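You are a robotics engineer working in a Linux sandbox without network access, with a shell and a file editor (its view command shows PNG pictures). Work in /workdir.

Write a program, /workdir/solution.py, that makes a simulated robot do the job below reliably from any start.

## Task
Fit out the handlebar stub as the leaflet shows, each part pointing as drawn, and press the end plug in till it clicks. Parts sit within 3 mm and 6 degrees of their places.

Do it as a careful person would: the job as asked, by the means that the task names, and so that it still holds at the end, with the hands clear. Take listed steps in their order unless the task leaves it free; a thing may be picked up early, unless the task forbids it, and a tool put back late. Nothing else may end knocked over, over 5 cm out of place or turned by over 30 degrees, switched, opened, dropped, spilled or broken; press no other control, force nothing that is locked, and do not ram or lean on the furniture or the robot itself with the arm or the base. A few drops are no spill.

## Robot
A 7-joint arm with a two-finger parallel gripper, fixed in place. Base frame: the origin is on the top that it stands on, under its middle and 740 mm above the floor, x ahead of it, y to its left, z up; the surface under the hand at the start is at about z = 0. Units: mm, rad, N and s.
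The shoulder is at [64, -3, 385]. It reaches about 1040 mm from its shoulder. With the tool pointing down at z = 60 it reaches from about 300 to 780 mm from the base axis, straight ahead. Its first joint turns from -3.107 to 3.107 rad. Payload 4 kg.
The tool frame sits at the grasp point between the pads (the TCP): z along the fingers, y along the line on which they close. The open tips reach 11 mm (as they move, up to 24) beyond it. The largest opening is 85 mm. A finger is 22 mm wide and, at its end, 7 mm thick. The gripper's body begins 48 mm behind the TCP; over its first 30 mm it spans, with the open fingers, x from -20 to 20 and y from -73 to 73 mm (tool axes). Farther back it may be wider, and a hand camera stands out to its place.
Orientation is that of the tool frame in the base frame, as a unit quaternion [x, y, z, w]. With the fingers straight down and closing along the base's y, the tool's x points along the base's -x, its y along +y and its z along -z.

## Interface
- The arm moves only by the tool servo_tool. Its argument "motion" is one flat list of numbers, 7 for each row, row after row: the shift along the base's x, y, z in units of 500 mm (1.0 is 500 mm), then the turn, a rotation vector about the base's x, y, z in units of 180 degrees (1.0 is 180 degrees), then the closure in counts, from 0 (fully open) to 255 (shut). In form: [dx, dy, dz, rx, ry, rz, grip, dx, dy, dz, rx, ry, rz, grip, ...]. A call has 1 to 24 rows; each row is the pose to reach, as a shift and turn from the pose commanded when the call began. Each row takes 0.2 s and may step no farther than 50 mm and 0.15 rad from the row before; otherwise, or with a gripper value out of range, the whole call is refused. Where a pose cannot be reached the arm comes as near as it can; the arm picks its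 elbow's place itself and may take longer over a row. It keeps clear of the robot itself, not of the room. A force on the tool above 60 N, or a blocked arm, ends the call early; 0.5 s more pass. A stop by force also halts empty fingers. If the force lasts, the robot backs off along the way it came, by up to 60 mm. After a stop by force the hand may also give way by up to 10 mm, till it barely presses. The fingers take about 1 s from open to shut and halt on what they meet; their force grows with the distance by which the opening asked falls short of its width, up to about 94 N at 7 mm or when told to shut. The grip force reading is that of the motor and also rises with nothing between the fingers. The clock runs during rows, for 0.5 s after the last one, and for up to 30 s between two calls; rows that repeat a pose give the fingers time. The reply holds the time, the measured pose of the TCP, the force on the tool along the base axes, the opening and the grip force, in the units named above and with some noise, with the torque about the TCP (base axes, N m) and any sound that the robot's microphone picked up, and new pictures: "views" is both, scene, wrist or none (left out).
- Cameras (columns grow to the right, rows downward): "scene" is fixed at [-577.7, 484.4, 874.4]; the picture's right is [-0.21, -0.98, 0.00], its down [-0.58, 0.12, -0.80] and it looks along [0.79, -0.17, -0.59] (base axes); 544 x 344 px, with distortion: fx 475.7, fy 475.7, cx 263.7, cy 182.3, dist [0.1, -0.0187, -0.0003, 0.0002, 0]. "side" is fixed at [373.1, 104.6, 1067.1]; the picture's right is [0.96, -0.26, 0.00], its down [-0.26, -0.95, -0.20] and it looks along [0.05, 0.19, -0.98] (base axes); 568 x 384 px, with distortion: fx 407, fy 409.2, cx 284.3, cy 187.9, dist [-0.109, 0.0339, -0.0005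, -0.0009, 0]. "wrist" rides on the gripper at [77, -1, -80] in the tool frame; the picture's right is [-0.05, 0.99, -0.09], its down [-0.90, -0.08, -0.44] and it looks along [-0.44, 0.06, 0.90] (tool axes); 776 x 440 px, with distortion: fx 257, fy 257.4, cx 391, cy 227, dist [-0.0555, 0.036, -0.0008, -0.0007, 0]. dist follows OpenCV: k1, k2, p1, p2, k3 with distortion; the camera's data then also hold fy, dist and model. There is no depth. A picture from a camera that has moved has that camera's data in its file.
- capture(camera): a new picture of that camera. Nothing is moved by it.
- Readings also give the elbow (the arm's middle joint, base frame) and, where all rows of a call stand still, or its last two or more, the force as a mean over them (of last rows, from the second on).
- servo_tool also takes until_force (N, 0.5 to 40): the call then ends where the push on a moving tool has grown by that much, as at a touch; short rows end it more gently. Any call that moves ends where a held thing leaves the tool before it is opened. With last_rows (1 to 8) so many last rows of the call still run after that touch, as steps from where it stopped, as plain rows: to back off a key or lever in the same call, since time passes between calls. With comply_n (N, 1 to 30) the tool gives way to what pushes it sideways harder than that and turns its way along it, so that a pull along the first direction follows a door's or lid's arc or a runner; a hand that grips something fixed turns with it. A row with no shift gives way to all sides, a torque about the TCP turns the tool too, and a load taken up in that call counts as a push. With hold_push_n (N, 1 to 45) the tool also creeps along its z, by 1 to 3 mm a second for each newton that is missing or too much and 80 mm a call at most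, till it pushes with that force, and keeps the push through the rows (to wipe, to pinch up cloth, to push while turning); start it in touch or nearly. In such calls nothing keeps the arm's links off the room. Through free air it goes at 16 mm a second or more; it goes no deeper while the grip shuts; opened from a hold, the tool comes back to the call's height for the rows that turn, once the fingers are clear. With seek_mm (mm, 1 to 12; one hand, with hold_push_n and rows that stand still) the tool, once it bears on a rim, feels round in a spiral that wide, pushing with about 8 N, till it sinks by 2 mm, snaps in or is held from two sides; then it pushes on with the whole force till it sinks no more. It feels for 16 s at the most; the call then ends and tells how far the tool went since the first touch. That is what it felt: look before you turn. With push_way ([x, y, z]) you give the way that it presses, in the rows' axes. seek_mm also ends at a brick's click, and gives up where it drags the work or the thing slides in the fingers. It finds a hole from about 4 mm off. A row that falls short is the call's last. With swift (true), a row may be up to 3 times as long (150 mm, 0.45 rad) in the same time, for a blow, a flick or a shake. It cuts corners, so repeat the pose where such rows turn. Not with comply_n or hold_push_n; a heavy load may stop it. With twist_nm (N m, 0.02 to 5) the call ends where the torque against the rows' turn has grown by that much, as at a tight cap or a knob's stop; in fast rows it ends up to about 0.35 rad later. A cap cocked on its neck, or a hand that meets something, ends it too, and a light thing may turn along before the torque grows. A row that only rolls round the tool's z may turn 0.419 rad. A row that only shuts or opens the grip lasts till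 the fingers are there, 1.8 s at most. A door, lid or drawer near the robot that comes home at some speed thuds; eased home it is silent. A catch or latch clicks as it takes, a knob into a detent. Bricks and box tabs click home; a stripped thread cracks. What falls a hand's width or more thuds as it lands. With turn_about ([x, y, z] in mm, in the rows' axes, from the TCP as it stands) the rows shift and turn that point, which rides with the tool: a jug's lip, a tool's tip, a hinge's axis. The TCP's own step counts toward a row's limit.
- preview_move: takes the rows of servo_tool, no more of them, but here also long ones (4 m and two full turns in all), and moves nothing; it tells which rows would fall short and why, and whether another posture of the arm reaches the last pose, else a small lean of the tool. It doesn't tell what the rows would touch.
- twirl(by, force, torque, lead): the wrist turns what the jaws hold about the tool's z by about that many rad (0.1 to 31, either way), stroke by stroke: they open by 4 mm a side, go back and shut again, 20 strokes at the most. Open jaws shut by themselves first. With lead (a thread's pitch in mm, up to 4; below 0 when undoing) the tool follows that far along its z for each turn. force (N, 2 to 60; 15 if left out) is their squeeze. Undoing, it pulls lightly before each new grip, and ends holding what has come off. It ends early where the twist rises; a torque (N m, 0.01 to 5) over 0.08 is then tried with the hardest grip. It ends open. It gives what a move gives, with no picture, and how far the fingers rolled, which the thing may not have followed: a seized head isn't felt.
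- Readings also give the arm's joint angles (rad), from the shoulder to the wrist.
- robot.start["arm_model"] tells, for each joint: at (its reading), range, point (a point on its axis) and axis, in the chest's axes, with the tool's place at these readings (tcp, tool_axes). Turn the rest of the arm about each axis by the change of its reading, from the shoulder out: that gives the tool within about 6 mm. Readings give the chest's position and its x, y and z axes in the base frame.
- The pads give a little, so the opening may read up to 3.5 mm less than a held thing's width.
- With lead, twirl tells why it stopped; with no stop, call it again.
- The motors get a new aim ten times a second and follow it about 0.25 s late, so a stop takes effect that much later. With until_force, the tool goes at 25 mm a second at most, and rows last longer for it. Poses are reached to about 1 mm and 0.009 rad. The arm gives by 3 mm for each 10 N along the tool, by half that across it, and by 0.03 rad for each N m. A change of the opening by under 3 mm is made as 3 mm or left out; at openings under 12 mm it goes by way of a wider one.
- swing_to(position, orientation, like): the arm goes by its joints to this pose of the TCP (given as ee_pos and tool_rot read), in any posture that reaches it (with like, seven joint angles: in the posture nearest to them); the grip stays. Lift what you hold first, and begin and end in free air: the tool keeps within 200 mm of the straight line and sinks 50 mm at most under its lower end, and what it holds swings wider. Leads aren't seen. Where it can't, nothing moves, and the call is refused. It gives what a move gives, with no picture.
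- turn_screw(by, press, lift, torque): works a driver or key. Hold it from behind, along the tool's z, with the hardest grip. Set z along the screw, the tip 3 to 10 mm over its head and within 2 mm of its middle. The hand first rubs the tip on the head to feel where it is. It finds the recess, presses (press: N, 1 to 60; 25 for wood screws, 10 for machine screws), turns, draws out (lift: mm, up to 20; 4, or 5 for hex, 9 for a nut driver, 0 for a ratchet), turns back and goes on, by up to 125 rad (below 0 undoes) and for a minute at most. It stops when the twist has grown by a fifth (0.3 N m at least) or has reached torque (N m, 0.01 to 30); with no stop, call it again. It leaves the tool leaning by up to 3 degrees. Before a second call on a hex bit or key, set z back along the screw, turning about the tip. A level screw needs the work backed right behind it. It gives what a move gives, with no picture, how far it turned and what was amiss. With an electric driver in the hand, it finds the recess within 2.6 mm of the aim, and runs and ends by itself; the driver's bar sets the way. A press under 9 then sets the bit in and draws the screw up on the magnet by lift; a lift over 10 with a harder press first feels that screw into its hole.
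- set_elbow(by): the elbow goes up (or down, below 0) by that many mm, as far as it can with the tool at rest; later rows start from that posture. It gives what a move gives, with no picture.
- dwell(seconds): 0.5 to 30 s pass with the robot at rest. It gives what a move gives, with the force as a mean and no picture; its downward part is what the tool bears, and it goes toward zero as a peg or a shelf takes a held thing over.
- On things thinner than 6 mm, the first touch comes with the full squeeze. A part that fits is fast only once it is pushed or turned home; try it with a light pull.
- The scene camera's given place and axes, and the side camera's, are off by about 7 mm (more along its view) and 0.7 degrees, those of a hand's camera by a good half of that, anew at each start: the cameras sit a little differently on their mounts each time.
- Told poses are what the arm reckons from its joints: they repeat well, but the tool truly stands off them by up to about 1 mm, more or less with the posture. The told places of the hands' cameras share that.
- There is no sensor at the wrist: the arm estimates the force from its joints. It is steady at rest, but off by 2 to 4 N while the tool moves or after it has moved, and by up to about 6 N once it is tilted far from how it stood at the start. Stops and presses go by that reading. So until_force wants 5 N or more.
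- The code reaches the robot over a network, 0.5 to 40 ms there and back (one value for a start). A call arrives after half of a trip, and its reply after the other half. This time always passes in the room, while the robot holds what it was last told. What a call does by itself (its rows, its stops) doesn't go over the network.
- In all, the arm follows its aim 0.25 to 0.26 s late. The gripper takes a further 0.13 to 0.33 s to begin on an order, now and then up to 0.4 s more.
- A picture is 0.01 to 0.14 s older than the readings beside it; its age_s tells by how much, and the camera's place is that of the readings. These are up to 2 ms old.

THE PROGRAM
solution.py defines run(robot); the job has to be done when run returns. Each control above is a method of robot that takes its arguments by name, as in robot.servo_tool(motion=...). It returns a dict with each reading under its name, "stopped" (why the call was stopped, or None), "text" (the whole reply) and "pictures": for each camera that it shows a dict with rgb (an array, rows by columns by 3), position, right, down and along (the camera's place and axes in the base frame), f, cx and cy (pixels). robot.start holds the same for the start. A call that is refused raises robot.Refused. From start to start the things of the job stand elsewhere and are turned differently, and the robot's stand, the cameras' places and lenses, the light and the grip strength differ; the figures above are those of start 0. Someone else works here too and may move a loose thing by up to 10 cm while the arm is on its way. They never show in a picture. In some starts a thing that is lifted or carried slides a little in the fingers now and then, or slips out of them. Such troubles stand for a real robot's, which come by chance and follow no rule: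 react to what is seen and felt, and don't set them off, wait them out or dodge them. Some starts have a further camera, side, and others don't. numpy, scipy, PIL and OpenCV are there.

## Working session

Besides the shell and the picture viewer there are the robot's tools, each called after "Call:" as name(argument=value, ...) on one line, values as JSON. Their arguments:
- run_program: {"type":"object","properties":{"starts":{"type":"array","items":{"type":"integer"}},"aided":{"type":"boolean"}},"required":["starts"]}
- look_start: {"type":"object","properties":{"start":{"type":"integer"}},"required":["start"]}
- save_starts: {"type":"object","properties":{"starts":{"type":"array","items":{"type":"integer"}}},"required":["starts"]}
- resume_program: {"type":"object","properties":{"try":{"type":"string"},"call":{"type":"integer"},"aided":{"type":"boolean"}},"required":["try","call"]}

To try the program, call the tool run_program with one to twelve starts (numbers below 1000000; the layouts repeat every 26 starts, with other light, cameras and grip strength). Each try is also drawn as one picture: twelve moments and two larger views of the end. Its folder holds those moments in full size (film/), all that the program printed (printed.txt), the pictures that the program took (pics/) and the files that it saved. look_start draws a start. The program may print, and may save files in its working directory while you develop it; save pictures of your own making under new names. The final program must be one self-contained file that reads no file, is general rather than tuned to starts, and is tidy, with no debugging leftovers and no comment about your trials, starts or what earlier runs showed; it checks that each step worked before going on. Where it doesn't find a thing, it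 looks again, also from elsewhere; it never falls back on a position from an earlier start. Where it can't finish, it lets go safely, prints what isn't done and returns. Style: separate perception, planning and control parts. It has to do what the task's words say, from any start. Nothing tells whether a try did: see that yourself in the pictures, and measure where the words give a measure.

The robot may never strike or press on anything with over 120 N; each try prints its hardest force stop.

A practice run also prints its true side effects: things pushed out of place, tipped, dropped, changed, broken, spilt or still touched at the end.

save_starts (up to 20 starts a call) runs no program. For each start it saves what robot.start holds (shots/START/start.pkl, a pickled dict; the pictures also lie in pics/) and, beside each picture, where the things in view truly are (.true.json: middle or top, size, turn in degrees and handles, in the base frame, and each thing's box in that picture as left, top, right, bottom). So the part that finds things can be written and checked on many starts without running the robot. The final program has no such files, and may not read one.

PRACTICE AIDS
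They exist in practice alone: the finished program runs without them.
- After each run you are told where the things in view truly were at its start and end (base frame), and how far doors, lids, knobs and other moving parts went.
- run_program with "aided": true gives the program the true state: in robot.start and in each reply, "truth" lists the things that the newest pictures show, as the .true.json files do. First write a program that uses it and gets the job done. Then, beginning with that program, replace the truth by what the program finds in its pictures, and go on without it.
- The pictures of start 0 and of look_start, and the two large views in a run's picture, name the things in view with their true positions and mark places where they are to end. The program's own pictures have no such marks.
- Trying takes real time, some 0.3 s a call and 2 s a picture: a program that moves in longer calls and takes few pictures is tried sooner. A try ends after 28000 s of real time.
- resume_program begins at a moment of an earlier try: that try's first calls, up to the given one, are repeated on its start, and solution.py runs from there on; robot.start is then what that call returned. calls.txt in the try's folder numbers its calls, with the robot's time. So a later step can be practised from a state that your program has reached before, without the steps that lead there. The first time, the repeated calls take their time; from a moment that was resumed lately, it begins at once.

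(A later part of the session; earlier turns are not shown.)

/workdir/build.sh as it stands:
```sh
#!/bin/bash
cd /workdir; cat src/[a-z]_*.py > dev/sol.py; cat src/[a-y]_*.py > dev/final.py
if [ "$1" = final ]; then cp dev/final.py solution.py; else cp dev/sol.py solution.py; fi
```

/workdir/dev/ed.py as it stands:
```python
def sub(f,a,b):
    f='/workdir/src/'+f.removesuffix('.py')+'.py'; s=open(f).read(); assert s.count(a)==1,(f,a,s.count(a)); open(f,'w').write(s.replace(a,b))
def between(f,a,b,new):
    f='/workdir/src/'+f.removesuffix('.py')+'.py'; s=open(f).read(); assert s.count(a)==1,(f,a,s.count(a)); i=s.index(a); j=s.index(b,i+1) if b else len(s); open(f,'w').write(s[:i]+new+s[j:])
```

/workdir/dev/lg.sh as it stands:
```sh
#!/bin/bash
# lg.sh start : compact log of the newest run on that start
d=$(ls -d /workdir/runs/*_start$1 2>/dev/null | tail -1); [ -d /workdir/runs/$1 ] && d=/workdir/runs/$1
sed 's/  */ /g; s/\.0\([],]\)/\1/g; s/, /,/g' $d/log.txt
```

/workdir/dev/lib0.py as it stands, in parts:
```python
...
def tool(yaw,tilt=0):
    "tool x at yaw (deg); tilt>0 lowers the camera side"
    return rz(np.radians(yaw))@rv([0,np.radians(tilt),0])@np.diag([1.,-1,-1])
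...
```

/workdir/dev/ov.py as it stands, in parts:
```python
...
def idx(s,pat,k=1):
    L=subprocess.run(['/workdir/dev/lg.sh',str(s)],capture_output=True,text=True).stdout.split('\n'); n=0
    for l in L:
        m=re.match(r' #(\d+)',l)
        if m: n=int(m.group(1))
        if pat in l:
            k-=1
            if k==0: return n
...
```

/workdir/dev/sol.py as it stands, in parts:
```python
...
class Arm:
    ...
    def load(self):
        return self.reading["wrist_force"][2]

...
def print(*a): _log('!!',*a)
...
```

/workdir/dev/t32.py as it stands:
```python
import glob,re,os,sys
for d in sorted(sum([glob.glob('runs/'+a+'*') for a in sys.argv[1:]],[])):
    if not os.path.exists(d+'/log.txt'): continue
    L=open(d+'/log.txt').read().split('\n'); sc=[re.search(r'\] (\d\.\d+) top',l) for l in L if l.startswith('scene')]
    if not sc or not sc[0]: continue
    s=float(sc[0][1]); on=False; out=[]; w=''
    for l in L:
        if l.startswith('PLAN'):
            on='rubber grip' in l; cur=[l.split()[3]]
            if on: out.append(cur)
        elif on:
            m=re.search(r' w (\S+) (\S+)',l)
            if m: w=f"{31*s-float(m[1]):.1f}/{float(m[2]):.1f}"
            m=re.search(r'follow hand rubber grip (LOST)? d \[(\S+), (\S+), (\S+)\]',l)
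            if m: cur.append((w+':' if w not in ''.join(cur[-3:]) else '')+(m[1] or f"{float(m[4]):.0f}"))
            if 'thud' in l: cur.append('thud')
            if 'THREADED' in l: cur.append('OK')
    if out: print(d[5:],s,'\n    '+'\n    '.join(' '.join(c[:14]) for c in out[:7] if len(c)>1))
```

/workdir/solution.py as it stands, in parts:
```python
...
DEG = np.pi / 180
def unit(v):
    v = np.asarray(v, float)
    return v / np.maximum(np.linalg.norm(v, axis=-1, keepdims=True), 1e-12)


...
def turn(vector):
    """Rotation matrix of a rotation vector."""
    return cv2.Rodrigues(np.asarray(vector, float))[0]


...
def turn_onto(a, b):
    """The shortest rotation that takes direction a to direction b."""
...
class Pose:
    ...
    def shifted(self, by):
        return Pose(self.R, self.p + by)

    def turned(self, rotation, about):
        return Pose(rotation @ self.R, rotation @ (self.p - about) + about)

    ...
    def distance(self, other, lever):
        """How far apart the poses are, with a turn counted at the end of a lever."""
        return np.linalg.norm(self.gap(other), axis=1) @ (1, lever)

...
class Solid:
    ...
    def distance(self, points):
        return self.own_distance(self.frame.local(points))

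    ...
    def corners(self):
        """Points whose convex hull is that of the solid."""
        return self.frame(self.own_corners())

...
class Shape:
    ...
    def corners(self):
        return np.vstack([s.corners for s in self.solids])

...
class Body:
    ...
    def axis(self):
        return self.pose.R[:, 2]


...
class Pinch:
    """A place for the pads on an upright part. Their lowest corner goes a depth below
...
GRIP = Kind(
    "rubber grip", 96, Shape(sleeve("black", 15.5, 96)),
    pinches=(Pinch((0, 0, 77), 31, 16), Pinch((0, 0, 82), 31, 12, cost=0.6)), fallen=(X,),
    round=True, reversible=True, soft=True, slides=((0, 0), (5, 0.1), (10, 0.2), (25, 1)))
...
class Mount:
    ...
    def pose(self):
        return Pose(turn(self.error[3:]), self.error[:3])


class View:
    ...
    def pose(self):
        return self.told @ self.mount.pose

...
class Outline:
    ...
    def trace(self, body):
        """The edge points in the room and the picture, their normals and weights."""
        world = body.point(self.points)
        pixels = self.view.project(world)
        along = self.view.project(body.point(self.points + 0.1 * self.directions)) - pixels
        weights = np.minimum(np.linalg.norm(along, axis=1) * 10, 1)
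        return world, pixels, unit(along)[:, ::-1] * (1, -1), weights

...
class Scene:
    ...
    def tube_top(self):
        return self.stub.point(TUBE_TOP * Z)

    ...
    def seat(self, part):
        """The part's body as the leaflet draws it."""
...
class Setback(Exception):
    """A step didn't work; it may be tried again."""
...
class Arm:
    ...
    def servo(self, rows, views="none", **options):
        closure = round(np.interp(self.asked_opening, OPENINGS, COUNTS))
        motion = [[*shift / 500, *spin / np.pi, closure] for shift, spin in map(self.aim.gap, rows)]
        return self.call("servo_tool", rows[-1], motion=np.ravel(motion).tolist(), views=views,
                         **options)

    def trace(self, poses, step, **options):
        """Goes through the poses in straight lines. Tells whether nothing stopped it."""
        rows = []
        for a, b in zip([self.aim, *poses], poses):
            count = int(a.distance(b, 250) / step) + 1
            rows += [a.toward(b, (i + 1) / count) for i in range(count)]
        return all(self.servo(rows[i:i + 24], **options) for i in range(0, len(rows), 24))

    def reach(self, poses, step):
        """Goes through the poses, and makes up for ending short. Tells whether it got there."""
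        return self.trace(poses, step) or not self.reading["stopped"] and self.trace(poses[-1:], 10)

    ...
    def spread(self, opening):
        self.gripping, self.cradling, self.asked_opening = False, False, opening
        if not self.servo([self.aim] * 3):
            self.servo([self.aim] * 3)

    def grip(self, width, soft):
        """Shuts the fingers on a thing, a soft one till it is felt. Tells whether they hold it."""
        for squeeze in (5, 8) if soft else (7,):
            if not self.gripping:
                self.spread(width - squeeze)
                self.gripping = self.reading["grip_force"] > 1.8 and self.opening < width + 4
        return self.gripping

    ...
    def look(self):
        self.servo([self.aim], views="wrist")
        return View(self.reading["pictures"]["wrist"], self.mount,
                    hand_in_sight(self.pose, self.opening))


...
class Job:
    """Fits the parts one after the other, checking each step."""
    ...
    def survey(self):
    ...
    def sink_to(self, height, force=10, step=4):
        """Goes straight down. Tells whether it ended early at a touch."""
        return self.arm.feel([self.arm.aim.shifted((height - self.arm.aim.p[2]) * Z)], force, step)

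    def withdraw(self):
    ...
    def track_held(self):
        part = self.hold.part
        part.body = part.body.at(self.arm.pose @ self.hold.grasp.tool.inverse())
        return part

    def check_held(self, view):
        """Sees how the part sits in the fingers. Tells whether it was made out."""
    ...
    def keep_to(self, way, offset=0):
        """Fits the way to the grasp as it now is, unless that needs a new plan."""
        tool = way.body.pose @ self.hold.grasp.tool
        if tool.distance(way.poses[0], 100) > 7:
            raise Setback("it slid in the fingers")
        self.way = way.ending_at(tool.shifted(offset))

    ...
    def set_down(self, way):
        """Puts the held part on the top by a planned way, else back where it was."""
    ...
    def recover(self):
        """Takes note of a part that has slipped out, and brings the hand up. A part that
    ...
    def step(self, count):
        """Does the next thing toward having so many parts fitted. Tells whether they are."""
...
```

```bash
cd /workdir && cat > dev/t33.py <<'E'
import pickle,sys,numpy as np
R=pickle.load(open(f'runs/{sys.argv[1]}/rec.pkl','rb'))
a,b=int(sys.argv[2]),int(sys.argv[3])
for i,(n,k,r) in enumerate(R):
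    if a<=i<=b and not isinstance(r,str):
        t=[t for t in r.get('truth') or [] if 'grip' in t['name']]
        print(i,np.round(r['ee_pos'],1).tolist(),round(r['wrist_force'][2]),r['grip_width'],r['grip_force'],[(x['centre'],x.get('tilt'),x.get('size')) for x in t])
E
python dev/t33.py 027_start10 41 80
```

```text
41 [403.8, 302.6, 355.0] 0 26.5 2.4 [([405.0, 302.0, 319.0], 0, [31.0, 31.0, 96.0])]
42 [403.8, 302.7, 319.8] 0 26.5 3.0 [([405.0, 302.0, 284.0], 0, [31.0, 31.0, 96.0])]
43 [403.8, 302.9, 320.4] 0 26.5 2.7 [([405.0, 302.0, 284.0], 0, [31.0, 31.0, 96.0])]
44 [403.5, 302.1, 290.9] -1 26.5 2.6 [([404.0, 302.0, 255.0], 0, [31.0, 31.0, 96.0])]
45 [403.5, 302.1, 291.3] -1 26.5 2.5 [([404.0, 302.0, 255.0], 0, [31.0, 31.0, 96.0])]
46 [403.6, 302.3, 289.8] -1 26.5 3.3 [([405.0, 302.0, 254.0], 0, [31.0, 31.0, 96.0])]
47 [403.8, 302.4, 288.0] -1 26.5 2.3 [([405.0, 302.0, 252.0], 0, [31.0, 31.0, 96.0])]
48 [404.0, 302.4, 286.3] -1 26.5 2.6 [([405.0, 302.0, 250.0], 0, [31.0, 31.0, 96.0])]
49 [403.8, 302.2, 283.9] -1 26.5 4.7 [([405.0, 302.0, 250.0], 0, [31.0, 31.0, 96.0])]
50 [403.9, 302.3, 281.9] 0 26.5 4.4 [([405.0, 302.0, 250.0], 0, [31.0, 31.0, 96.0])]
51 [403.9, 302.3, 280.0] 0 26.5 5.0 [([405.0, 302.0, 250.0], 1, [31.0, 31.0, 96.0])]
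52 [403.9, 302.4, 278.4] -1 26.5 3.3 [([405.0, 302.0, 250.0], 1, [31.0, 31.0, 96.0])]
53 [403.9, 302.3, 276.4] 1 26.0 3.0 [([405.0, 302.0, 250.0], 1, [31.0, 31.0, 96.0])]
54 [403.9, 302.3, 274.2] 0 26.5 3.5 [([405.0, 302.0, 250.0], 1, [31.0, 31.0, 96.0])]
55 [403.8, 302.1, 271.7] 0 26.5 4.5 [([405.0, 302.0, 250.0], 1, [31.0, 31.0, 96.0])]
56 [403.7, 302.2, 269.8] 1 26.5 4.5 [([405.0, 302.0, 250.0], 1, [31.0, 31.0, 96.0])]
57 [403.9, 302.2, 268.1] 1 26.5 4.7 [([405.0, 302.0, 250.0], 1, [31.0, 31.0, 96.0])]
58 [403.7, 302.1, 266.3] 1 26.5 3.9 [([405.0, 302.0, 250.0], 2, [31.0, 31.0, 96.0])]
59 [403.6, 302.5, 264.3] 2 26.5 2.7 [([405.0, 302.0, 250.0], 1, [31.0, 31.0, 96.0])]
60 [403.7, 302.4, 263.1] 3 26.0 2.3 [([405.0, 302.0, 250.0], 1, [31.0, 31.0, 96.0])]
61 [404.0, 302.8, 262.9] 4 26.0 2.1 [([405.0, 302.0, 250.0], 2, [31.0, 31.0, 96.0])]
62 [403.8, 302.4, 260.8] 6 26.5 4.8 [([405.0, 302.0, 250.0], 1, [31.0, 31.0, 96.0])]
63 [404.0, 302.9, 260.5] 6 26.0 1.4 [([405.0, 303.0, 250.0], 1, [31.0, 31.0, 96.0])]
64 [404.4, 303.8, 259.0] 4 26.0 2.2 [([405.0, 303.0, 249.0], 1, [31.0, 31.0, 96.0])]
65 [404.3, 303.3, 256.5] 3 26.5 3.4 [([404.0, 303.0, 247.0], 0, [31.0, 31.0, 96.0])]
66 [404.6, 303.4, 255.9] 5 26.5 5.0 [([404.0, 303.0, 247.0], 0, [31.0, 31.0, 96.0])]
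67 [405.4, 304.1, 256.1] 17 26.0 3.2 [([403.0, 304.0, 247.0], 0, [31.0, 31.0, 96.0])]
68 [404.5, 303.6, 254.0] 23 26.0 2.5 [([402.0, 303.0, 246.0], 0, [31.0, 31.0, 96.0])]
69 [405.1, 304.1, 252.0] 8 26.5 3.3 [([402.0, 304.0, 244.0], 0, [31.0, 31.0, 96.0])]
70 [404.5, 302.8, 248.4] 11 27.2 7.5 [([402.0, 303.0, 249.0], 1, [31.0, 31.0, 96.0])]
71 [404.5, 303.6, 249.5] 16 28.5 11.6 [([402.0, 304.0, 250.0], 0, [31.0, 31.0, 96.0])]
72 [404.7, 303.8, 249.6] 20 28.0 9.5 [([402.0, 304.0, 250.0], 0, [31.0, 31.0, 96.0])]
73 [405.0, 304.2, 249.6] 24 28.0 8.6 [([403.0, 304.0, 250.0], 0, [31.0, 31.0, 96.0])]
74 [405.4, 304.6, 249.4] 28 27.5 8.6 [([403.0, 304.0, 249.0], 1, [31.0, 31.0, 96.0])]
75 [405.9, 304.6, 249.3] 29 28.8 12.4 [([404.0, 304.0, 249.0], 1, [31.0, 31.0, 96.0])]
76 [405.5, 306.1, 246.0] 6 28.5 9.8 [([403.0, 305.0, 247.0], 3, [31.0, 31.0, 96.0])]
77 [406.5, 306.4, 247.2] 15 28.5 12.1 [([404.0, 305.0, 247.0], 3, [31.0, 31.0, 96.0])]
78 [405.3, 306.9, 248.0] 9 28.5 10.7 [([403.0, 305.0, 248.0], 4, [31.0, 31.0, 96.0])]
79 [405.7, 307.1, 249.5] 13 26.5 4.0 [([403.0, 306.0, 249.0], 4, [31.0, 31.0, 96.0])]
80 [407.4, 308.6, 248.7] 5 27.2 6.3 [([405.0, 307.0, 248.0], 5, [31.0, 31.0, 96.0])]
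```

```bash
cd /workdir && python - <<'E'
import sys; sys.path.insert(0,'/workdir/dev')
from ed import *
sub('p_job','''        if tool.distance(way.poses[0], 100) > 7:
''','''        higher = np.clip(tool.p[2] - way.poses[0].p[2], 0, 30)
        if tool.distance(way.poses[0].shifted(higher * Z), 100) > 7:
''')
E
cat > dev/x_grip2.py <<'E'

LIGHT_SQUEEZES=(2.4,3.0,2.0,3.5,2.7)
def _only(self):
    self.survey(); sc=self.scene
    for p in sc.parts[:4]: sc.stack.append(p); p.body=sc.seat(p)
    n=[0]
    def lower(body):
        self.hold.offers=0; self.sink_to(self.arm.height-20,12); print('THREADED',self.arm.opening,self.arm.reading['grip_force']); self.check_held(self.arm.look()); self.withdraw(); self.set_down(None)
    self.lower=lower
    cr=self.arm.cradle
    def cradle(w): n[0]+=1; cr(w); print('CRADLE',LIGHT_SQUEEZES[(n[0]-1)%5],round(w-self.arm.opening,1),self.arm.reading['grip_force'])
    self.arm.cradle=cradle
    for _ in range(16):
        try:
            self.stack_checked=True
            if n[0]>=5 and not self.hold: break
            if len(sc.stack)==4: self.step(5)
        except Impasse: break
        except Setback as e:
            print(e)
            if self.hold and 'onto' in str(e): self.hold.offers=0
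    self.recover()
Job.run=_only
E
./build.sh; cat dev/x_grip2.py >> solution.py; python -c "import solution"; sed -i "s/if 'THREADED' in l: cur.append('OK')/if 'THREADED' in l: cur.append('OK')\n            if 'CRADLE' in l: cur.append('ask'+l.split()[2])\n            if 'left the tool' in l: cur.append('LEFT')\n            if 'go onto' in l: cur.append('NOGO')/" dev/t32.py
```

```text
(no output)
```

Call:
run_program(starts=[18,19,10,9], aided=true)

```text
start 18: the program ran to its end; ended at 400 s after 165 calls; force stops 0; side effects: none; picture: runs/028_start18/film.png
truly, at the start (base frame, mm): gear shifter middle [429.0, 142.0, -3.0], turned 25.0 degrees; brake lever middle [662.0, 149.0, 42.0], turned 164.0 degrees; brass bell middle [537.0, 269.0, 10.0], turned 21.0 degrees; lock ring middle [704.0, 386.0, -4.0], turned 11.0 degrees; rubber grip middle [342.0, 249.0, 37.0], turned 107.0 degrees; lock ring middle [338.0, 328.0, -4.0], turned -78.0 degrees; blue bar end middle [800.0, 218.0, 2.0], turned -53.0 degrees; end plug middle [296.0, 67.0, 2.0], turned 56.0 degrees; brass thumb nut middle [169.0, 229.0, 103.0], turned 2.0 degrees; clamping flange middle [169.0, 229.0, 89.0], turned 2.0 degrees; felt wheel middle [169.0, 229.0, 76.0], turned 2.0 degrees
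truly, at the end (base frame, mm): gear shifter middle [429.0, 142.0, -3.0], turned 25.0 degrees; brake lever middle [662.0, 149.0, 42.0], turned 164.0 degrees; brass bell middle [537.0, 269.0, 10.0], turned 21.0 degrees; lock ring middle [704.0, 386.0, -4.0], turned 11.0 degrees; rubber grip middle [574.0, 26.0, 37.0], turned -75.0 degrees; lock ring middle [338.0, 328.0, -4.0], turned -78.0 degrees; blue bar end middle [800.0, 218.0, 2.0], turned -53.0 degrees; end plug middle [296.0, 67.0, 2.0], turned 56.0 degrees; brass thumb nut middle [169.0, 229.0, 103.0], turned 2.0 degrees; clamping flange middle [169.0, 229.0, 89.0], turned 2.0 degrees; felt wheel middle [169.0, 229.0, 76.0], turned 2.0 degrees; worn wheel middle [169.0, 229.0, 57.0], turned 2.0 degrees; arbor shaft middle [169.0, 229.0, 54.0], turned 2.0 degrees; arbor leaflet middle [39.0, 544.0, 115.0], turned 2.0 degrees; handlebar leaflet middle [612.0, 550.0, 115.0], turned 7.0 degrees

start 19: the program ran to its end; ended at 494 s after 213 calls; force stops 0; side effects: none; picture: runs/028_start19/film.png
truly, at the start (base frame, mm): gear shifter middle [438.0, 400.0, 2.0], turned 114.0 degrees; brake lever middle [481.0, 175.0, 50.0], turned 28.0 degrees; brass bell middle [684.0, 324.0, 16.0], turned 137.0 degrees; lock ring middle [555.0, 349.0, 0.0], turned 23.0 degrees; rubber grip middle [593.0, 193.0, 45.0], turned 165.0 degrees; lock ring middle [521.0, 108.0, 0.0], turned -130.0 degrees; blue bar end middle [327.0, 268.0, 7.0], turned -134.0 degrees; end plug middle [660.0, 201.0, 7.0], turned -128.0 degrees; brass thumb nut middle [196.0, 236.0, 106.0], turned 3.0 degrees; clamping flange middle [196.0, 236.0, 93.0], turned 3.0 degrees; felt wheel middle [196.0, 236.0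, 79.0], turned 3.0 degrees; worn wheel middle [196.0, 236.0, 61.0], turned 3.0 degrees; handlebar leaflet middle [564.0, 570.0, 121.0], turned 2.0 degrees; arbor shaft middle [196.0, 236.0, 58.0], turned 3.0 degrees
truly, at the end (base frame, mm): gear shifter middle [438.0, 400.0, 2.0], turned 114.0 degrees; brake lever middle [481.0, 175.0, 50.0], turned 28.0 degrees; brass bell middle [684.0, 324.0, 16.0], turned 137.0 degrees; lock ring middle [555.0, 349.0, 0.0], turned 23.0 degrees; rubber grip middle [652.0, 22.0, 45.0], turned 105.0 degrees; lock ring middle [521.0, 108.0, 0.0], turned -130.0 degrees; blue bar end middle [327.0, 268.0, 7.0], turned -134.0 degrees; end plug middle [660.0, 201.0, 7.0], turned -128.0 degrees

start 10: the program ran to its end; ended at 528 s after 234 calls; force stops 0; side effects: none; picture: runs/028_start10/film.png
truly, at the start (base frame, mm): gear shifter middle [393.0, 158.0, 3.0], turned 2.0 degrees; brake lever middle [206.0, 405.0, 48.0], turned 97.0 degrees; brass bell middle [670.0, 459.0, 15.0], turned -60.0 degrees; lock ring middle [376.0, 457.0, 1.0], turned -9.0 degrees; rubber grip middle [318.0, 259.0, 44.0], turned -92.0 degrees; lock ring middle [491.0, 414.0, 1.0], turned -39.0 degrees; blue bar end middle [704.0, 301.0, 7.0], turned -62.0 degrees; end plug middle [331.0, 184.0, 7.0], turned 73.0 degrees
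truly, at the end (base frame, mm): gear shifter middle [393.0, 158.0, 3.0], turned 2.0 degrees; brake lever middle [206.0, 405.0, 48.0], turned 97.0 degrees; brass bell middle [670.0, 459.0, 15.0], turned -60.0 degrees; lock ring middle [376.0, 457.0, 1.0], turned -9.0 degrees; rubber grip middle [292.0, 286.0, 11.0], turned -82.0 degrees; lock ring middle [492.0, 414.0, 1.0], turned -38.0 degrees; blue bar end middle [704.0, 301.0, 7.0], turned -62.0 degrees; end plug middle [331.0, 184.0, 7.0], turned 73.0 degrees; handlebar leaflet middle [496.0, 610.0, 127.0], turned 3.0 degrees

start 9: the program ran to its end; ended at 404 s after 194 calls; force stops 0; side effects: none; picture: runs/028_start9/film.png
truly, at the start (base frame, mm): gear shifter middle [670.0, 9.0, -2.0], turned -61.0 degrees; brake lever middle [633.0, 224.0, 40.0], turned 163.0 degrees; brass bell middle [593.0, 85.0, 10.0], turned 94.0 degrees; lock ring middle [805.0, 149.0, -4.0], turned 159.0 degrees; rubber grip middle [436.0, 208.0, 36.0], turned 177.0 degrees; lock ring middle [375.0, 252.0, -4.0], turned -128.0 degrees; blue bar end middle [497.0, 290.0, 3.0], turned 49.0 degrees; end plug middle [377.0, 116.0, 2.0], turned -33.0 degrees
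truly, at the end (base frame, mm): gear shifter middle [670.0, 9.0, -2.0], turned -61.0 degrees; brake lever middle [633.0, 224.0, 40.0], turned 163.0 degrees; brass bell middle [593.0, 85.0, 10.0], turned 94.0 degrees; lock ring middle [805.0, 149.0, -4.0], turned 159.0 degrees; rubber grip middle [528.0, -56.0, 36.0], turned 45.0 degrees; lock ring middle [375.0, 252.0, -4.0], turned -128.0 degrees; blue bar end middle [497.0, 290.0, 3.0], turned 49.0 degrees; end plug middle [377.0, 116.0, 2.0], turned -33.0 degrees
```

```bash
cd /workdir && python dev/t32.py 028
```

```text
028_start10 1.001 
    stub ask2.4 2.2/1.2:-0 2.2/1.4:0 2.2/2.1:-8 NOGO 5.0/2.8:-1
    stub ask3.0 2.5/2.5:10 2.5/0.9:5 2.2/2.4:-6 NOGO 5.0/2.7:-0
    stub ask2.0 1.8/2.0:10 1.8/1.4:4 1.8/1.5:-5 NOGO LEFT 7.0/5.1:-0
    stub ask3.5 5.5/3.0:-0 5.5/2.5:0 5.5/3.2:-6 NOGO 5.5/3.0:-0
    stub ask2.7 1.8/1.6:11 3 1.8/1.7:-5 NOGO thud LEFT thud
028_start18 0.967 
    stub ask2.4 2.4/0.5:6 2.4/1.1:0 0.4/6.9:-4 OK 0.4/7.1:0 LEFT 7.2/2.6:7
    stub ask3.0 2.8/1.0:0 3.2/1.2:0 0.8/7.6:-2 OK 0.8/7.8:-16 LEFT
028_start19 1.057 
    stub ask2.4 2.4/1.0:0 -0 2.0/0.9:-7 NOGO 4.9/2.7:-0
    stub ask3.0 2.8/1.4:0 2.8/0.7:-0 2.8/1.2:-6 NOGO 5.6/2.8:-0
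    stub LEFT ask2.0 thud 1.6/0.0:LOST
    stub ask3.5 3.6/0.8:-0 3.6/1.2:2 LEFT 3.6/2.7:-6 3.2/2.6:8 3.2/0.8:4 3.2/1.4:-8 NOGO LEFT 4.9/1.6:4
    stub ask2.7 3.2/1.2:-0 0.8/15.6:8 0.8/16.3:0 OK 0.8/16.4:0
028_start9 0.913 
    stub ask2.4 2.7/1.6:-0 2.7/1.7:-0 2.7/2.1:-9 NOGO 5.2/2.7:-0
    stub ask3.0 3.1/1.2:-0 2.7/1.2:-0 2.3/1.7:-9 NOGO 5.2/3.1:-0
    stub ask2.0 1.9/1.9:11 1.9/1.5:5 1.9/2.6:-8 NOGO 4.6/2.6:0
    stub ask3.5 3.1/2.7:7 3.5/1.2:1 3.5/1.8:-9 NOGO LEFT 4.6/2.4:0
    stub ask2.7 2.7/1.6:10 2.7/1.4:4 LEFT 2.3/1.2:-0 2.3/2.6:4 2.3/2.1:2 2.3/2.4:-8 NOGO 5.2/2.7:-0
```

```bash
cd /workdir && cat > dev/x_grip4.py <<'E'

LIGHT_SQUEEZES=(3.0,5.0,3.0,4.0,2.2)
object.__setattr__(GRIP,'pinches',(Pinch((0,0,82),31,12),))
def _only(self):
    self.survey(); sc=self.scene; arm=self.arm
    for p in sc.parts[:4]: sc.stack.append(p); p.body=sc.seat(p)
    n=[0]
    def thread(rim):
        arm.cradling=False
        for gap in ((4,20) if n[0]==1 else (20,38) if n[0] in(2,4) else (20,4)):
            bottom=self.track_held().body.corners[:,2].min()-sc.tube_top[2]
            p=arm.aim.shifted(-bottom*Z)
            arm.reach([p.shifted(gap*Z)],10); arm.servo([p.shifted(gap*Z)]*3)
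            w0=arm.opening,arm.reading['grip_force']
            arm.servo([p.shifted(-11*Z)]*2)
            print('TRY',LIGHT_SQUEEZES[n[0]-1],'gap',gap,'sq',round(self.hold.grasp.width-w0[0],1),w0[1],'->',round(self.hold.grasp.width-arm.opening,1),arm.reading['grip_force'],'F',arm.load, self.check_held(arm.look()) and round(self.track_held().body.corners[:,2].min()-sc.tube_top[2],1))
        self.hold.offers=0; arm.grip(self.hold.grasp.width,True); self.withdraw(); self.set_down(None); raise Setback('next')
    self.thread_on=thread
    cr=self.arm.cradle
    def cradle(w): n[0]+=1; cr(w)
    self.arm.cradle=cradle
    for _ in range(16):
        try:
            self.stack_checked=True
            if n[0]>=5 and not self.hold: break
            if len(sc.stack)==4: self.step(5)
        except Impasse: break
        except Setback as e:
            print(e)
    self.recover()
Job.run=_only
E
./build.sh; cat dev/x_grip4.py >> solution.py; python -c "import solution"
```

```text
(no output)
```

Call:
run_program(starts=[10,9], aided=true)

```text
start 10: the program ran to its end; ended at 366 s after 154 calls; force stops 0; side effects: none; picture: runs/029_start10/film.png
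truly, at the start (base frame, mm): gear shifter middle [393.0, 158.0, 3.0], turned 2.0 degrees; brake lever middle [206.0, 405.0, 48.0], turned 97.0 degrees; brass bell middle [670.0, 459.0, 15.0], turned -60.0 degrees; lock ring middle [376.0, 457.0, 1.0], turned -9.0 degrees; rubber grip middle [318.0, 259.0, 44.0], turned -92.0 degrees; lock ring middle [491.0, 414.0, 1.0], turned -39.0 degrees; blue bar end middle [704.0, 301.0, 7.0], turned -62.0 degrees; end plug middle [331.0, 184.0, 7.0], turned 73.0 degrees
truly, at the end (base frame, mm): gear shifter middle [393.0, 158.0, 3.0], turned 2.0 degrees; brake lever middle [206.0, 405.0, 48.0], turned 97.0 degrees; brass bell middle [670.0, 459.0, 15.0], turned -60.0 degrees; lock ring middle [291.0, 427.0, 1.0], turned -9.0 degrees; rubber grip middle [309.0, 328.0, 11.0], turned 11.0 degrees; lock ring middle [491.0, 414.0, 1.0], turned -39.0 degrees; blue bar end middle [704.0, 301.0, 7.0], turned -62.0 degrees; end plug middle [331.0, 184.0, 7.0], turned 73.0 degrees; handlebar leaflet middle [496.0, 610.0, 127.0], turned 3.0 degrees; brass thumb nut middle [116.0, 271.0, 101.0], turned 4.0 degrees; clamping flange middle [116.0, 271.0, 89.0], turned 4.0 degrees; felt wheel middle [116.0, 271.0, 76.0], turned 4.0 degrees; worn wheel middle [116.0, 271.0, 59.0], turned 4.0 degrees

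start 9: the program ran to its end; ended at 657 s after 305 calls; force stops 0; side effects: none; picture: runs/029_start9/film.png
truly, at the start (base frame, mm): gear shifter middle [670.0, 9.0, -2.0], turned -61.0 degrees; brake lever middle [633.0, 224.0, 40.0], turned 163.0 degrees; brass bell middle [593.0, 85.0, 10.0], turned 94.0 degrees; lock ring middle [805.0, 149.0, -4.0], turned 159.0 degrees; rubber grip middle [436.0, 208.0, 36.0], turned 177.0 degrees; lock ring middle [375.0, 252.0, -4.0], turned -128.0 degrees; blue bar end middle [497.0, 290.0, 3.0], turned 49.0 degrees; end plug middle [377.0, 116.0, 2.0], turned -33.0 degrees
truly, at the end (base frame, mm): gear shifter middle [670.0, 9.0, -2.0], turned -61.0 degrees; brake lever middle [633.0, 224.0, 40.0], turned 163.0 degrees; brass bell middle [593.0, 85.0, 10.0], turned 94.0 degrees; lock ring middle [805.0, 149.0, -4.0], turned 159.0 degrees; rubber grip middle [692.0, 262.0, 36.0], turned 165.0 degrees; lock ring middle [375.0, 252.0, -4.0], turned -128.0 degrees; blue bar end middle [497.0, 290.0, 3.0], turned 49.0 degrees; end plug middle [377.0, 116.0, 2.0], turned -33.0 degrees; handlebar leaflet middle [642.0, 495.0, 124.0], turned -3.0 degrees
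```

```bash
cd /workdir && for r in 10 9; do echo == $r; dev/lg.sh $r | grep '!!' | grep -v next | cut -c1-120; done
```

```text
== 10
!! TRY 3.0 gap 4 sq 3.0 0.7 -> 1.0 11.7 F -0.1 -4.4
!! TRY 3.0 gap 20 sq 1.0 13.5 -> 1.0 13.6 F 1.4 -10.9
!! it seems to have left the fingers
!! things aren't where they were
== 9
!! TRY 3.0 gap 4 sq 2.7 0.9 -> 2.7 1.6 F -0.1 0.1
!! TRY 3.0 gap 20 sq 2.7 1.4 -> 1.1 9.4 F 3.1 -1.0
!! TRY 5.0 gap 20 sq 4.6 2.3 -> 4.6 2.4 F 1.3 0.5
!! TRY 5.0 gap 38 sq 4.6 2.2 -> 4.6 2.4 F 2.2 1.0
!! TRY 3.0 gap 20 sq 4.6 2.5 -> 4.6 3.4 F 3.5 -0.1
!! TRY 3.0 gap 4 sq 3.1 1.3 -> 3.1 1.7 F 1.4 -0.5
!! TRY 4.0 gap 20 sq 3.5 2.2 -> 1.1 13.4 F 5.0 -1.8
!! TRY 4.0 gap 38 sq 0.7 18.1 -> 0.7 18.6 F -0.6 -10.6
!! TRY 2.2 gap 20 sq 1.9 1.2 -> 1.9 1.6 F 0.1 -0.9
!! TRY 2.2 gap 4 sq 1.5 1.7 -> 1.9 0.7 F 0.3 -0.6
```

```bash
cd /workdir && cat > dev/x_grip5.py <<'E'

LIGHT_SQUEEZES=(4.8,3.3,4.8,3.3)
object.__setattr__(GRIP,'pinches',(Pinch((0,0,82),31,12),))
def _only(self):
    self.survey(); sc=self.scene; arm=self.arm
    for p in sc.parts[:4]: sc.stack.append(p); p.body=sc.seat(p)
    n=[0]
    def bottom(): return self.track_held().body.pose.p-sc.tube_top
    def thread(rim):
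        arm.cradling=False; W=self.hold.grasp.width
        names=['twist','wigy','tiltx','tilty','dwell']
        for name in (names if n[0]<3 else names[2::-1]+names[3:4]):
            if not self.check_held(arm.look()): break
            b=self.track_held().body
            p=arm.pose.turned(turn_onto(b.axis,Z),b.pose.p).shifted(-bottom())
            arm.reach([p.shifted(4*Z)],10); arm.trace([p.shifted(-1.5*Z)],1)
            w0=arm.opening,arm.reading['grip_force']; ax,ay=unit(np.cross(p.R[:,1],Z)),p.R[:,1]
            rows=[]
            for i,s in enumerate([.5,1,.5,0,-.5,-1,-.5,0,0,0]):
                q=p.shifted((-1.5-0.25*i)*Z)
                rows.append({'twist':q.turned(turn(Z*s*14*DEG),sc.tube_top),'wigy':q.shifted(ay*s*2),'tiltx':q.turned(turn(ax*s*7*DEG),sc.tube_top),'tilty':q.turned(turn(ay*s*7*DEG),sc.tube_top),'dwell':q}[name])
            arm.servo(rows)
            print('TRY',LIGHT_SQUEEZES[n[0]-1],name,'sq',round(W-w0[0],1),w0[1],'->',round(W-arm.opening,1),arm.reading['grip_force'],'F',arm.load, self.check_held(arm.look()) and np.round(bottom(),1),round(np.arccos(self.track_held().body.axis[2])/DEG,1))
            arm.reach([p.shifted((75 if arm.reading['grip_force']>7 else 10)*Z)],10); arm.servo([arm.aim]*5)
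        self.hold.offers=0; arm.grip(self.hold.grasp.width,True); self.withdraw(); raise Setback('next')
    self.thread_on=thread
    cr=self.arm.cradle
    def cradle(w): n[0]+=1; cr(w); arm.cradling=False
    self.arm.cradle=cradle
    for _ in range(24):
        try:
            self.stack_checked=True
            if n[0]>=4 and not self.hold: break
            if self.hold and not arm.gripping: arm.grip(self.hold.grasp.width,True)
            if len(sc.stack)==4: self.step(5)
        except Impasse: break
        except Setback as e:
            print(e)
    self.recover()
Job.run=_only
E
./build.sh; cat dev/x_grip5.py >> solution.py; python -c "import solution"
```

```text
(no output)
```

Call:
run_program(starts=[10,9,19], aided=true)

```text
start 10: the program ran to its end; ended at 280 s after 127 calls; force stops 0; side effects: stub ring1 is still touched; picture: runs/030_start10/film.png
truly, at the start (base frame, mm): gear shifter middle [393.0, 158.0, 3.0], turned 2.0 degrees; brake lever middle [206.0, 405.0, 48.0], turned 97.0 degrees; brass bell middle [670.0, 459.0, 15.0], turned -60.0 degrees; lock ring middle [376.0, 457.0, 1.0], turned -9.0 degrees; rubber grip middle [318.0, 259.0, 44.0], turned -92.0 degrees; lock ring middle [491.0, 414.0, 1.0], turned -39.0 degrees; blue bar end middle [704.0, 301.0, 7.0], turned -62.0 degrees; end plug middle [331.0, 184.0, 7.0], turned 73.0 degrees
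truly, at the end (base frame, mm): gear shifter middle [393.0, 158.0, 3.0], turned 2.0 degrees; brake lever middle [206.0, 405.0, 48.0], turned 97.0 degrees; brass bell middle [670.0, 459.0, 15.0], turned -60.0 degrees; lock ring middle [376.0, 457.0, 1.0], turned -9.0 degrees; rubber grip middle [168.0, 339.0, 11.0], turned -141.0 degrees; lock ring middle [404.0, 303.0, 276.0], turned 104.0 degrees; blue bar end middle [704.0, 301.0, 7.0], turned -62.0 degrees; end plug middle [331.0, 184.0, 7.0], turned 73.0 degrees; brass thumb nut middle [116.0, 271.0, 101.0], turned 4.0 degrees; clamping flange middle [115.0, 271.0, 89.0], turned 4.0 degrees; felt wheel middle [115.0, 271.0, 76.0], turned 4.0 degrees; worn wheel middle [115.0, 271.0, 59.0], turned 4.0 degrees; handlebar leaflet middle [496.0, 610.0, 127.0], turned 3.0 degrees; arbor shaft middle [116.0, 271.0, 56.0], turned 4.0 degrees

start 9: the program ran to its end; ended at 490 s after 271 calls; force stops 0; side effects: none; picture: runs/030_start9/film.png
truly, at the start (base frame, mm): gear shifter middle [670.0, 9.0, -2.0], turned -61.0 degrees; brake lever middle [633.0, 224.0, 40.0], turned 163.0 degrees; brass bell middle [593.0, 85.0, 10.0], turned 94.0 degrees; lock ring middle [805.0, 149.0, -4.0], turned 159.0 degrees; rubber grip middle [436.0, 208.0, 36.0], turned 177.0 degrees; lock ring middle [375.0, 252.0, -4.0], turned -128.0 degrees; blue bar end middle [497.0, 290.0, 3.0], turned 49.0 degrees; end plug middle [377.0, 116.0, 2.0], turned -33.0 degrees
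truly, at the end (base frame, mm): gear shifter middle [670.0, 9.0, -2.0], turned -61.0 degrees; brake lever middle [633.0, 224.0, 40.0], turned 163.0 degrees; brass bell middle [593.0, 85.0, 10.0], turned 94.0 degrees; lock ring middle [805.0, 149.0, -4.0], turned 159.0 degrees; rubber grip middle [516.0, -50.0, 36.0], turned 15.0 degrees; lock ring middle [375.0, 252.0, -4.0], turned -128.0 degrees; blue bar end middle [497.0, 290.0, 3.0], turned 49.0 degrees; end plug middle [377.0, 116.0, 2.0], turned -33.0 degrees

start 19: the program ran to its end; ended at 619 s after 283 calls; force stops 0; side effects: none; picture: runs/030_start19/film.png
truly, at the start (base frame, mm): gear shifter middle [438.0, 400.0, 2.0], turned 114.0 degrees; brake lever middle [481.0, 175.0, 50.0], turned 28.0 degrees; brass bell middle [684.0, 324.0, 16.0], turned 137.0 degrees; lock ring middle [555.0, 349.0, 0.0], turned 23.0 degrees; rubber grip middle [593.0, 193.0, 45.0], turned 165.0 degrees; lock ring middle [521.0, 108.0, 0.0], turned -130.0 degrees; blue bar end middle [327.0, 268.0, 7.0], turned -134.0 degrees; end plug middle [660.0, 201.0, 7.0], turned -128.0 degrees; brass thumb nut middle [196.0, 236.0, 106.0], turned 3.0 degrees; clamping flange middle [196.0, 236.0, 93.0], turned 3.0 degrees; felt wheel middle [196.0, 236.0, 79.0], turned 3.0 degrees; worn wheel middle [196.0, 236.0, 61.0], turned 3.0 degrees; handlebar leaflet middle [564.0, 570.0, 121.0], turned 2.0 degrees; arbor shaft middle [196.0, 236.0, 58.0], turned 3.0 degrees
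truly, at the end (base frame, mm): gear shifter middle [438.0, 400.0, 2.0], turned 114.0 degrees; brake lever middle [482.0, 176.0, 50.0], turned 28.0 degrees; brass bell middle [684.0, 324.0, 16.0], turned 137.0 degrees; lock ring middle [555.0, 349.0, 0.0], turned 23.0 degrees; rubber grip middle [671.0, -72.0, 11.0], turned -178.0 degrees; lock ring middle [521.0, 108.0, 0.0], turned -130.0 degrees; blue bar end middle [327.0, 268.0, 7.0], turned -134.0 degrees; end plug middle [660.0, 201.0, 7.0], turned -128.0 degrees; brass thumb nut middle [196.0, 236.0, 106.0], turned 3.0 degrees; clamping flange middle [196.0, 236.0, 93.0], turned 3.0 degrees; felt wheel middle [196.0, 236.0, 79.0], turned 3.0 degrees; worn wheel middle [196.0, 236.0, 61.0], turned 3.0 degrees
```

```bash
cd /workdir && for r in 10 9 19; do echo == $r; dev/lg.sh $r | grep '!!' | grep -v next | cut -c1-120; done
```

```text
== 10
!! a swing didn't reach its end
!! TRY 4.8 twist sq 0.1 38.4 -> 0.1 37.6 F -2.9 [-0.1 -0.3 -3.4] 0.2
!! TRY 4.8 wigy sq 0.1 38.2 -> 0.1 37.9 F -2.1 [-0.1 -0.3 -3.3] 0.1
!! TRY 4.8 tiltx sq 0.1 38.2 -> 0.1 37.4 F -3.5 [ 0.2 -0.1 -3.1] 0.3
!! TRY 4.8 tilty sq 0.1 38.0 -> 0.1 37.9 F -2.6 [ 0.2 -0. -3.4] 0.1
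!! TRY 4.8 dwell sq 0.6 37.0 -> 0.6 35.9 F -3.3 [ 0. -0.3 -3.4] 0.1
== 9
!! TRY 4.8 twist sq 4.6 2.7 -> 4.2 3.3 F 0.6 [-1.2 -0.3 -0. ] 0.9
!! TRY 4.8 wigy sq 4.6 2.4 -> 4.2 2.6 F 2.8 [1.2 0.2 0.7] 0.6
!! TRY 4.8 tiltx sq 4.6 2.4 -> 4.6 2.8 F 0.1 [0.5 0.8 2.4] 7.1
!! TRY 4.8 tilty sq 4.6 2.7 -> 4.6 2.3 F 0.0 [-0.5 -0.7 0.5] 0.3
!! TRY 4.8 dwell sq 4.6 2.6 -> 4.6 2.6 F 2.4 [ 1.4 -0.1 1.5] 0.6
!! TRY 3.3 twist sq 3.1 2.0 -> 0.7 14.8 F 1.2 [ 0.7 -0.4 0.7] 0.5
!! TRY 3.3 wigy sq 0.4 16.4 -> 0.4 16.4 F 1.0 [ 0.1 -0.5 -4. ] 0.2
!! TRY 3.3 tiltx sq 0.4 16.3 -> 0.7 16.2 F -0.4 [ 0.1 -0.4 -3.3] 0.1
!! TRY 3.3 tilty sq 0.7 16.2 -> 0.7 16.6 F 1.8 [ 0. -0.4 -3. ] 0.1
!! TRY 3.3 dwell sq 0.7 16.4 -> 0.7 16.7 F 8.0 [ 1.3 -0. 0.4] 0.1
!! TRY 4.8 tiltx sq 4.6 2.7 -> 4.6 1.8 F -0.3 [0.9 0.1 1.3] 1.2
!! TRY 4.8 wigy sq 4.6 2.7 -> 4.6 2.5 F 2.6 [0.4 0. 0.4] 0.8
!! TRY 4.8 twist sq 4.6 2.6 -> 4.6 2.6 F 0.7 [ 0.8 -0.2 0.5] 1.5
!! TRY 4.8 tilty sq 4.6 2.2 -> 4.6 1.8 F 0.4 [-0.2 0.3 1.4] 0.5
!! TRY 3.3 tiltx sq 4.6 2.6 -> 4.6 2.2 F 1.6 [ 0.7 -0.1 0.8] 0.4
!! TRY 3.3 wigy sq 4.6 2.5 -> 4.6 2.5 F 2.5 [-0.2 0.2 -0.2] 0.8
!! TRY 3.3 twist sq 4.6 2.9 -> 4.6 2.6 F 2.5 [ 0.4 -0.2 0.9] 0.6
!! TRY 3.3 tilty sq 4.6 2.1 -> 4.6 2.7 F 0.5 [-0.8 -0.1 0.2] 0.7
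== 19
!! TRY 4.8 twist sq 5.2 2.5 -> 4.9 2.5 F -0.9 [-1. -0.1 -0.4] 0.8
!! TRY 4.8 wigy sq 5.2 1.0 -> 5.2 2.5 F -0.2 [-0.1 0. -0.8] 0.2
!! TRY 4.8 tiltx sq 5.2 2.1 -> 5.2 1.2 F 1.1 [-0. -0.4 -0.6] 1.0
!! TRY 4.8 tilty sq 4.9 1.6 -> 4.9 3.1 F 0.3 [ 0.1 0.9 -0.7] 0.9
!! TRY 4.8 dwell sq 4.9 3.3 -> 5.2 2.1 F 0.4 [-0.3 0.1 -0.9] 0.5
!! it isn't in the fingers as it was taken
!! TRY 4.8 tiltx sq 4.5 2.3 -> 3.9 2.8 F 0.1 [ 0.2 0.2 -1.3] 0.1
!! TRY 4.8 wigy sq 4.5 3.5 -> 4.9 1.1 F 0.1 [ 0.4 -0.7 -0.8] 1.0
!! TRY 4.8 twist sq 4.5 1.0 -> 4.9 1.3 F 0.0 [-0.4 -0.4 -1.8] 0.3
!! TRY 4.8 tilty sq 4.5 2.1 -> 4.5 3.3 F 0.0 [ 1. 0.4 -0.7] 0.6
!! it slipped out of the fingers
!! things aren't where they were
```

```bash
cd /workdir && cat > dev/x_grip6.py <<'E'

EASE=(2.4,1.9,2.4,1.9,2.9,1.5)
object.__setattr__(GRIP,'pinches',(Pinch((0,0,80),31,14),))
def _only(self):
    self.survey(); sc=self.scene; arm=self.arm
    for p in sc.parts[:4]: sc.stack.append(p); p.body=sc.seat(p)
    n=[0]
    def bottom(): return self.track_held().body.pose.p-sc.tube_top
    def thread(rim):
        W=self.hold.grasp.width; e=EASE[n[0]]; n[0]+=1
        self.sink_to(rim-2,9,0.8)
        w0=arm.opening,arm.reading['grip_force']
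        arm.gripping=False; arm.asked_opening=W-e
        arm.servo([arm.aim.shifted(-0.7*i*Z) for i in range(1,8)])
        w1=arm.opening,arm.reading['grip_force']
        self.sink_to(rim-14,9,0.8)
        print('TRY',e,'sq',round(W-w0[0],1),w0[1],'->',round(W-w1[0],1),w1[1],'->',round(W-arm.opening,1),arm.reading['grip_force'],'F',arm.load, self.check_held(arm.look()) and np.round(bottom(),1),round(np.arccos(self.track_held().body.axis[2])/DEG,1))
        self.hold.offers=0; arm.grip(self.hold.grasp.width,True); self.withdraw(); raise Setback('next')
    self.thread_on=thread
    def cradle(w): arm.spread(w-6); arm.gripping=True
    self.arm.cradle=cradle
    for _ in range(30):
        try:
            self.stack_checked=True
            if n[0]>=6 and not self.hold or len(sc.stack)!=4: break
            self.recover(); self.stack_checked=True
            if len(sc.stack)==4: self.step(5)
        except Impasse: break
        except Setback as e:
            print(e)
    self.recover()
Job.run=_only
E
./build.sh; cat dev/x_grip6.py >> solution.py; python -c "import solution"
```

```text
(no output)
```

Call:
run_program(starts=[10,9,19], aided=true)

```text
start 10: the program ran to its end; ended at 667 s after 314 calls; force stops 0; side effects: none; picture: runs/031_start10/film.png
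truly, at the start (base frame, mm): gear shifter middle [393.0, 158.0, 3.0], turned 2.0 degrees; brake lever middle [206.0, 405.0, 48.0], turned 97.0 degrees; brass bell middle [670.0, 459.0, 15.0], turned -60.0 degrees; lock ring middle [376.0, 457.0, 1.0], turned -9.0 degrees; rubber grip middle [318.0, 259.0, 44.0], turned -92.0 degrees; lock ring middle [491.0, 414.0, 1.0], turned -39.0 degrees; blue bar end middle [704.0, 301.0, 7.0], turned -62.0 degrees; end plug middle [331.0, 184.0, 7.0], turned 73.0 degrees
truly, at the end (base frame, mm): gear shifter middle [393.0, 158.0, 3.0], turned 2.0 degrees; brake lever middle [206.0, 405.0, 48.0], turned 97.0 degrees; brass bell middle [670.0, 459.0, 15.0], turned -60.0 degrees; lock ring middle [376.0, 457.0, 1.0], turned -9.0 degrees; rubber grip middle [404.0, 302.0, 66.0], turned 101.0 degrees; lock ring middle [491.0, 414.0, 1.0], turned -39.0 degrees; blue bar end middle [704.0, 301.0, 7.0], turned -62.0 degrees; end plug middle [331.0, 184.0, 7.0], turned 73.0 degrees; brass thumb nut middle [116.0, 271.0, 101.0], turned 4.0 degrees; clamping flange middle [116.0, 271.0, 89.0], turned 4.0 degrees; felt wheel middle [116.0, 271.0, 76.0], turned 4.0 degrees; worn wheel middle [116.0, 271.0, 59.0], turned 4.0 degrees; handlebar leaflet middle [496.0, 610.0, 127.0], turned 3.0 degrees; arbor shaft middle [116.0, 271.0, 56.0], turned 4.0 degrees

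start 9: the program ran to its end; ended at 579 s after 275 calls; force stops 0; side effects: none; picture: runs/031_start9/film.png
truly, at the start (base frame, mm): gear shifter middle [670.0, 9.0, -2.0], turned -61.0 degrees; brake lever middle [633.0, 224.0, 40.0], turned 163.0 degrees; brass bell middle [593.0, 85.0, 10.0], turned 94.0 degrees; lock ring middle [805.0, 149.0, -4.0], turned 159.0 degrees; rubber grip middle [436.0, 208.0, 36.0], turned 177.0 degrees; lock ring middle [375.0, 252.0, -4.0], turned -128.0 degrees; blue bar end middle [497.0, 290.0, 3.0], turned 49.0 degrees; end plug middle [377.0, 116.0, 2.0], turned -33.0 degrees
truly, at the end (base frame, mm): gear shifter middle [670.0, 9.0, -2.0], turned -61.0 degrees; brake lever middle [633.0, 224.0, 40.0], turned 163.0 degrees; brass bell middle [593.0, 85.0, 10.0], turned 94.0 degrees; lock ring middle [805.0, 149.0, -4.0], turned 159.0 degrees; rubber grip middle [702.0, 263.0, 36.0], turned -166.0 degrees; lock ring middle [375.0, 252.0, -4.0], turned -128.0 degrees; blue bar end middle [497.0, 290.0, 3.0], turned 49.0 degrees; end plug middle [377.0, 116.0, 2.0], turned -33.0 degrees; handlebar leaflet middle [642.0, 495.0, 124.0], turned -3.0 degrees

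start 19: the program ran to its end; ended at 1044 s after 447 calls; force stops 0; side effects: stub grip was dropped, not set down; picture: runs/031_start19/film.png
truly, at the start (base frame, mm): gear shifter middle [438.0, 400.0, 2.0], turned 114.0 degrees; brake lever middle [481.0, 175.0, 50.0], turned 28.0 degrees; brass bell middle [684.0, 324.0, 16.0], turned 137.0 degrees; lock ring middle [555.0, 349.0, 0.0], turned 23.0 degrees; rubber grip middle [593.0, 193.0, 45.0], turned 165.0 degrees; lock ring middle [521.0, 108.0, 0.0], turned -130.0 degrees; blue bar end middle [327.0, 268.0, 7.0], turned -134.0 degrees; end plug middle [660.0, 201.0, 7.0], turned -128.0 degrees; brass thumb nut middle [196.0, 236.0, 106.0], turned 3.0 degrees; clamping flange middle [196.0, 236.0, 93.0], turned 3.0 degrees; felt wheel middle [196.0, 236.0, 79.0], turned 3.0 degrees; worn wheel middle [196.0, 236.0, 61.0], turned 3.0 degrees; handlebar leaflet middle [564.0, 570.0, 121.0], turned 2.0 degrees; arbor shaft middle [196.0, 236.0, 58.0], turned 3.0 degrees
truly, at the end (base frame, mm):
```

```bash
cd /workdir && for r in 10 9 19; do echo == $r; dev/lg.sh $r | grep '!!' | grep -v next | cut -c1-120; done
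```

```text
== 10
!! TRY 2.4 sq 5.5 3.6 -> 2.2 2.1 -> 2.2 1.3 F -1.4 [-0.7 -0.2 -1.9] 2.1
!! TRY 1.9 sq 5.5 3.7 -> -0.2 10.1 -> -0.2 11.6 F 0.7 [-0.6 -0.4 -8.4] 4.6
!! it slipped out of the fingers
!! it slipped out of the fingers
!! TRY 2.4 sq 5.5 3.4 -> 2.2 1.9 -> 2.2 2.2 F 2.7 [-0.8 -0.2 -3. ] 0.2
!! TRY 1.9 sq 5.5 2.7 -> 1.8 2.6 -> 1.8 2.8 F 1.1 [-0.2 -0.2 -3.2] 5.1
!! TRY 2.9 sq 5.5 3.5 -> 2.2 3.2 -> 2.2 2.0 F 1.7 [-0.9 -0.4 -2.4] 1.2
!! it slipped out of the fingers
!! TRY 1.5 sq 5.5 3.7 -> 1.5 1.0 -> 1.0 1.8 F 0.3 [ -0.7 -0.2 -13.2] 0.7
!! it slipped out of the fingers
== 9
!! TRY 2.4 sq 5.5 3.3 -> 2.3 1.2 -> 2.3 1.1 F 1.1 [-1.2 -0.5 -0.2] 0.7
!! TRY 1.9 sq 5.5 3.3 -> 1.9 1.5 -> 1.9 2.1 F 1.5 [-0.5 -0.5 -0.4] 0.6
!! TRY 2.4 sq 5.5 3.5 -> 1.9 2.1 -> 2.3 1.8 F 0.0 [-0.7 -0.2 -0.6] 0.9
!! TRY 1.9 sq 5.5 3.5 -> 1.1 2.4 -> 1.1 2.5 F 1.6 [-0.7 -0.5 -5.9] 0.6
!! TRY 2.9 sq 5.5 3.2 -> 2.3 1.8 -> 2.3 2.1 F 1.6 [-0.7 -0.3 -1.1] 1.7
!! it slipped out of the fingers
!! TRY 1.5 sq 5.5 3.3 -> 1.1 1.7 -> 1.1 2.5 F 0.6 [-0.8 -0.7 -2.8] 8.5
!! it slipped out of the fingers
== 19
!! it slipped out of the fingers
!! it slipped out of the fingers
!! the fingers didn't get hold of it
!! it slipped out of the fingers
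!! the fingers didn't get hold of it
!! the fingers didn't get hold of it
!! the fingers didn't get hold of it
!! the fingers didn't get hold of it
!! the fingers didn't get hold of it
!! TRY 2.4 sq 6.0 2.5 -> 1.2 3.3 -> 1.2 3.3 F -0.5 [-0.2 0.1 -7.2] 0.4
!! TRY 1.9 sq 6.0 2.7 -> 2.0 1.4 -> 2.0 2.3 F -0.5 [ 1.8 0.4 -1.8] 13.2
!! TRY 2.4 sq 6.0 2.5 -> 1.6 1.4 -> 1.2 3.7 F 1.1 [-0.8 0. -6.1] 1.2
!! it slipped out of the fingers
```

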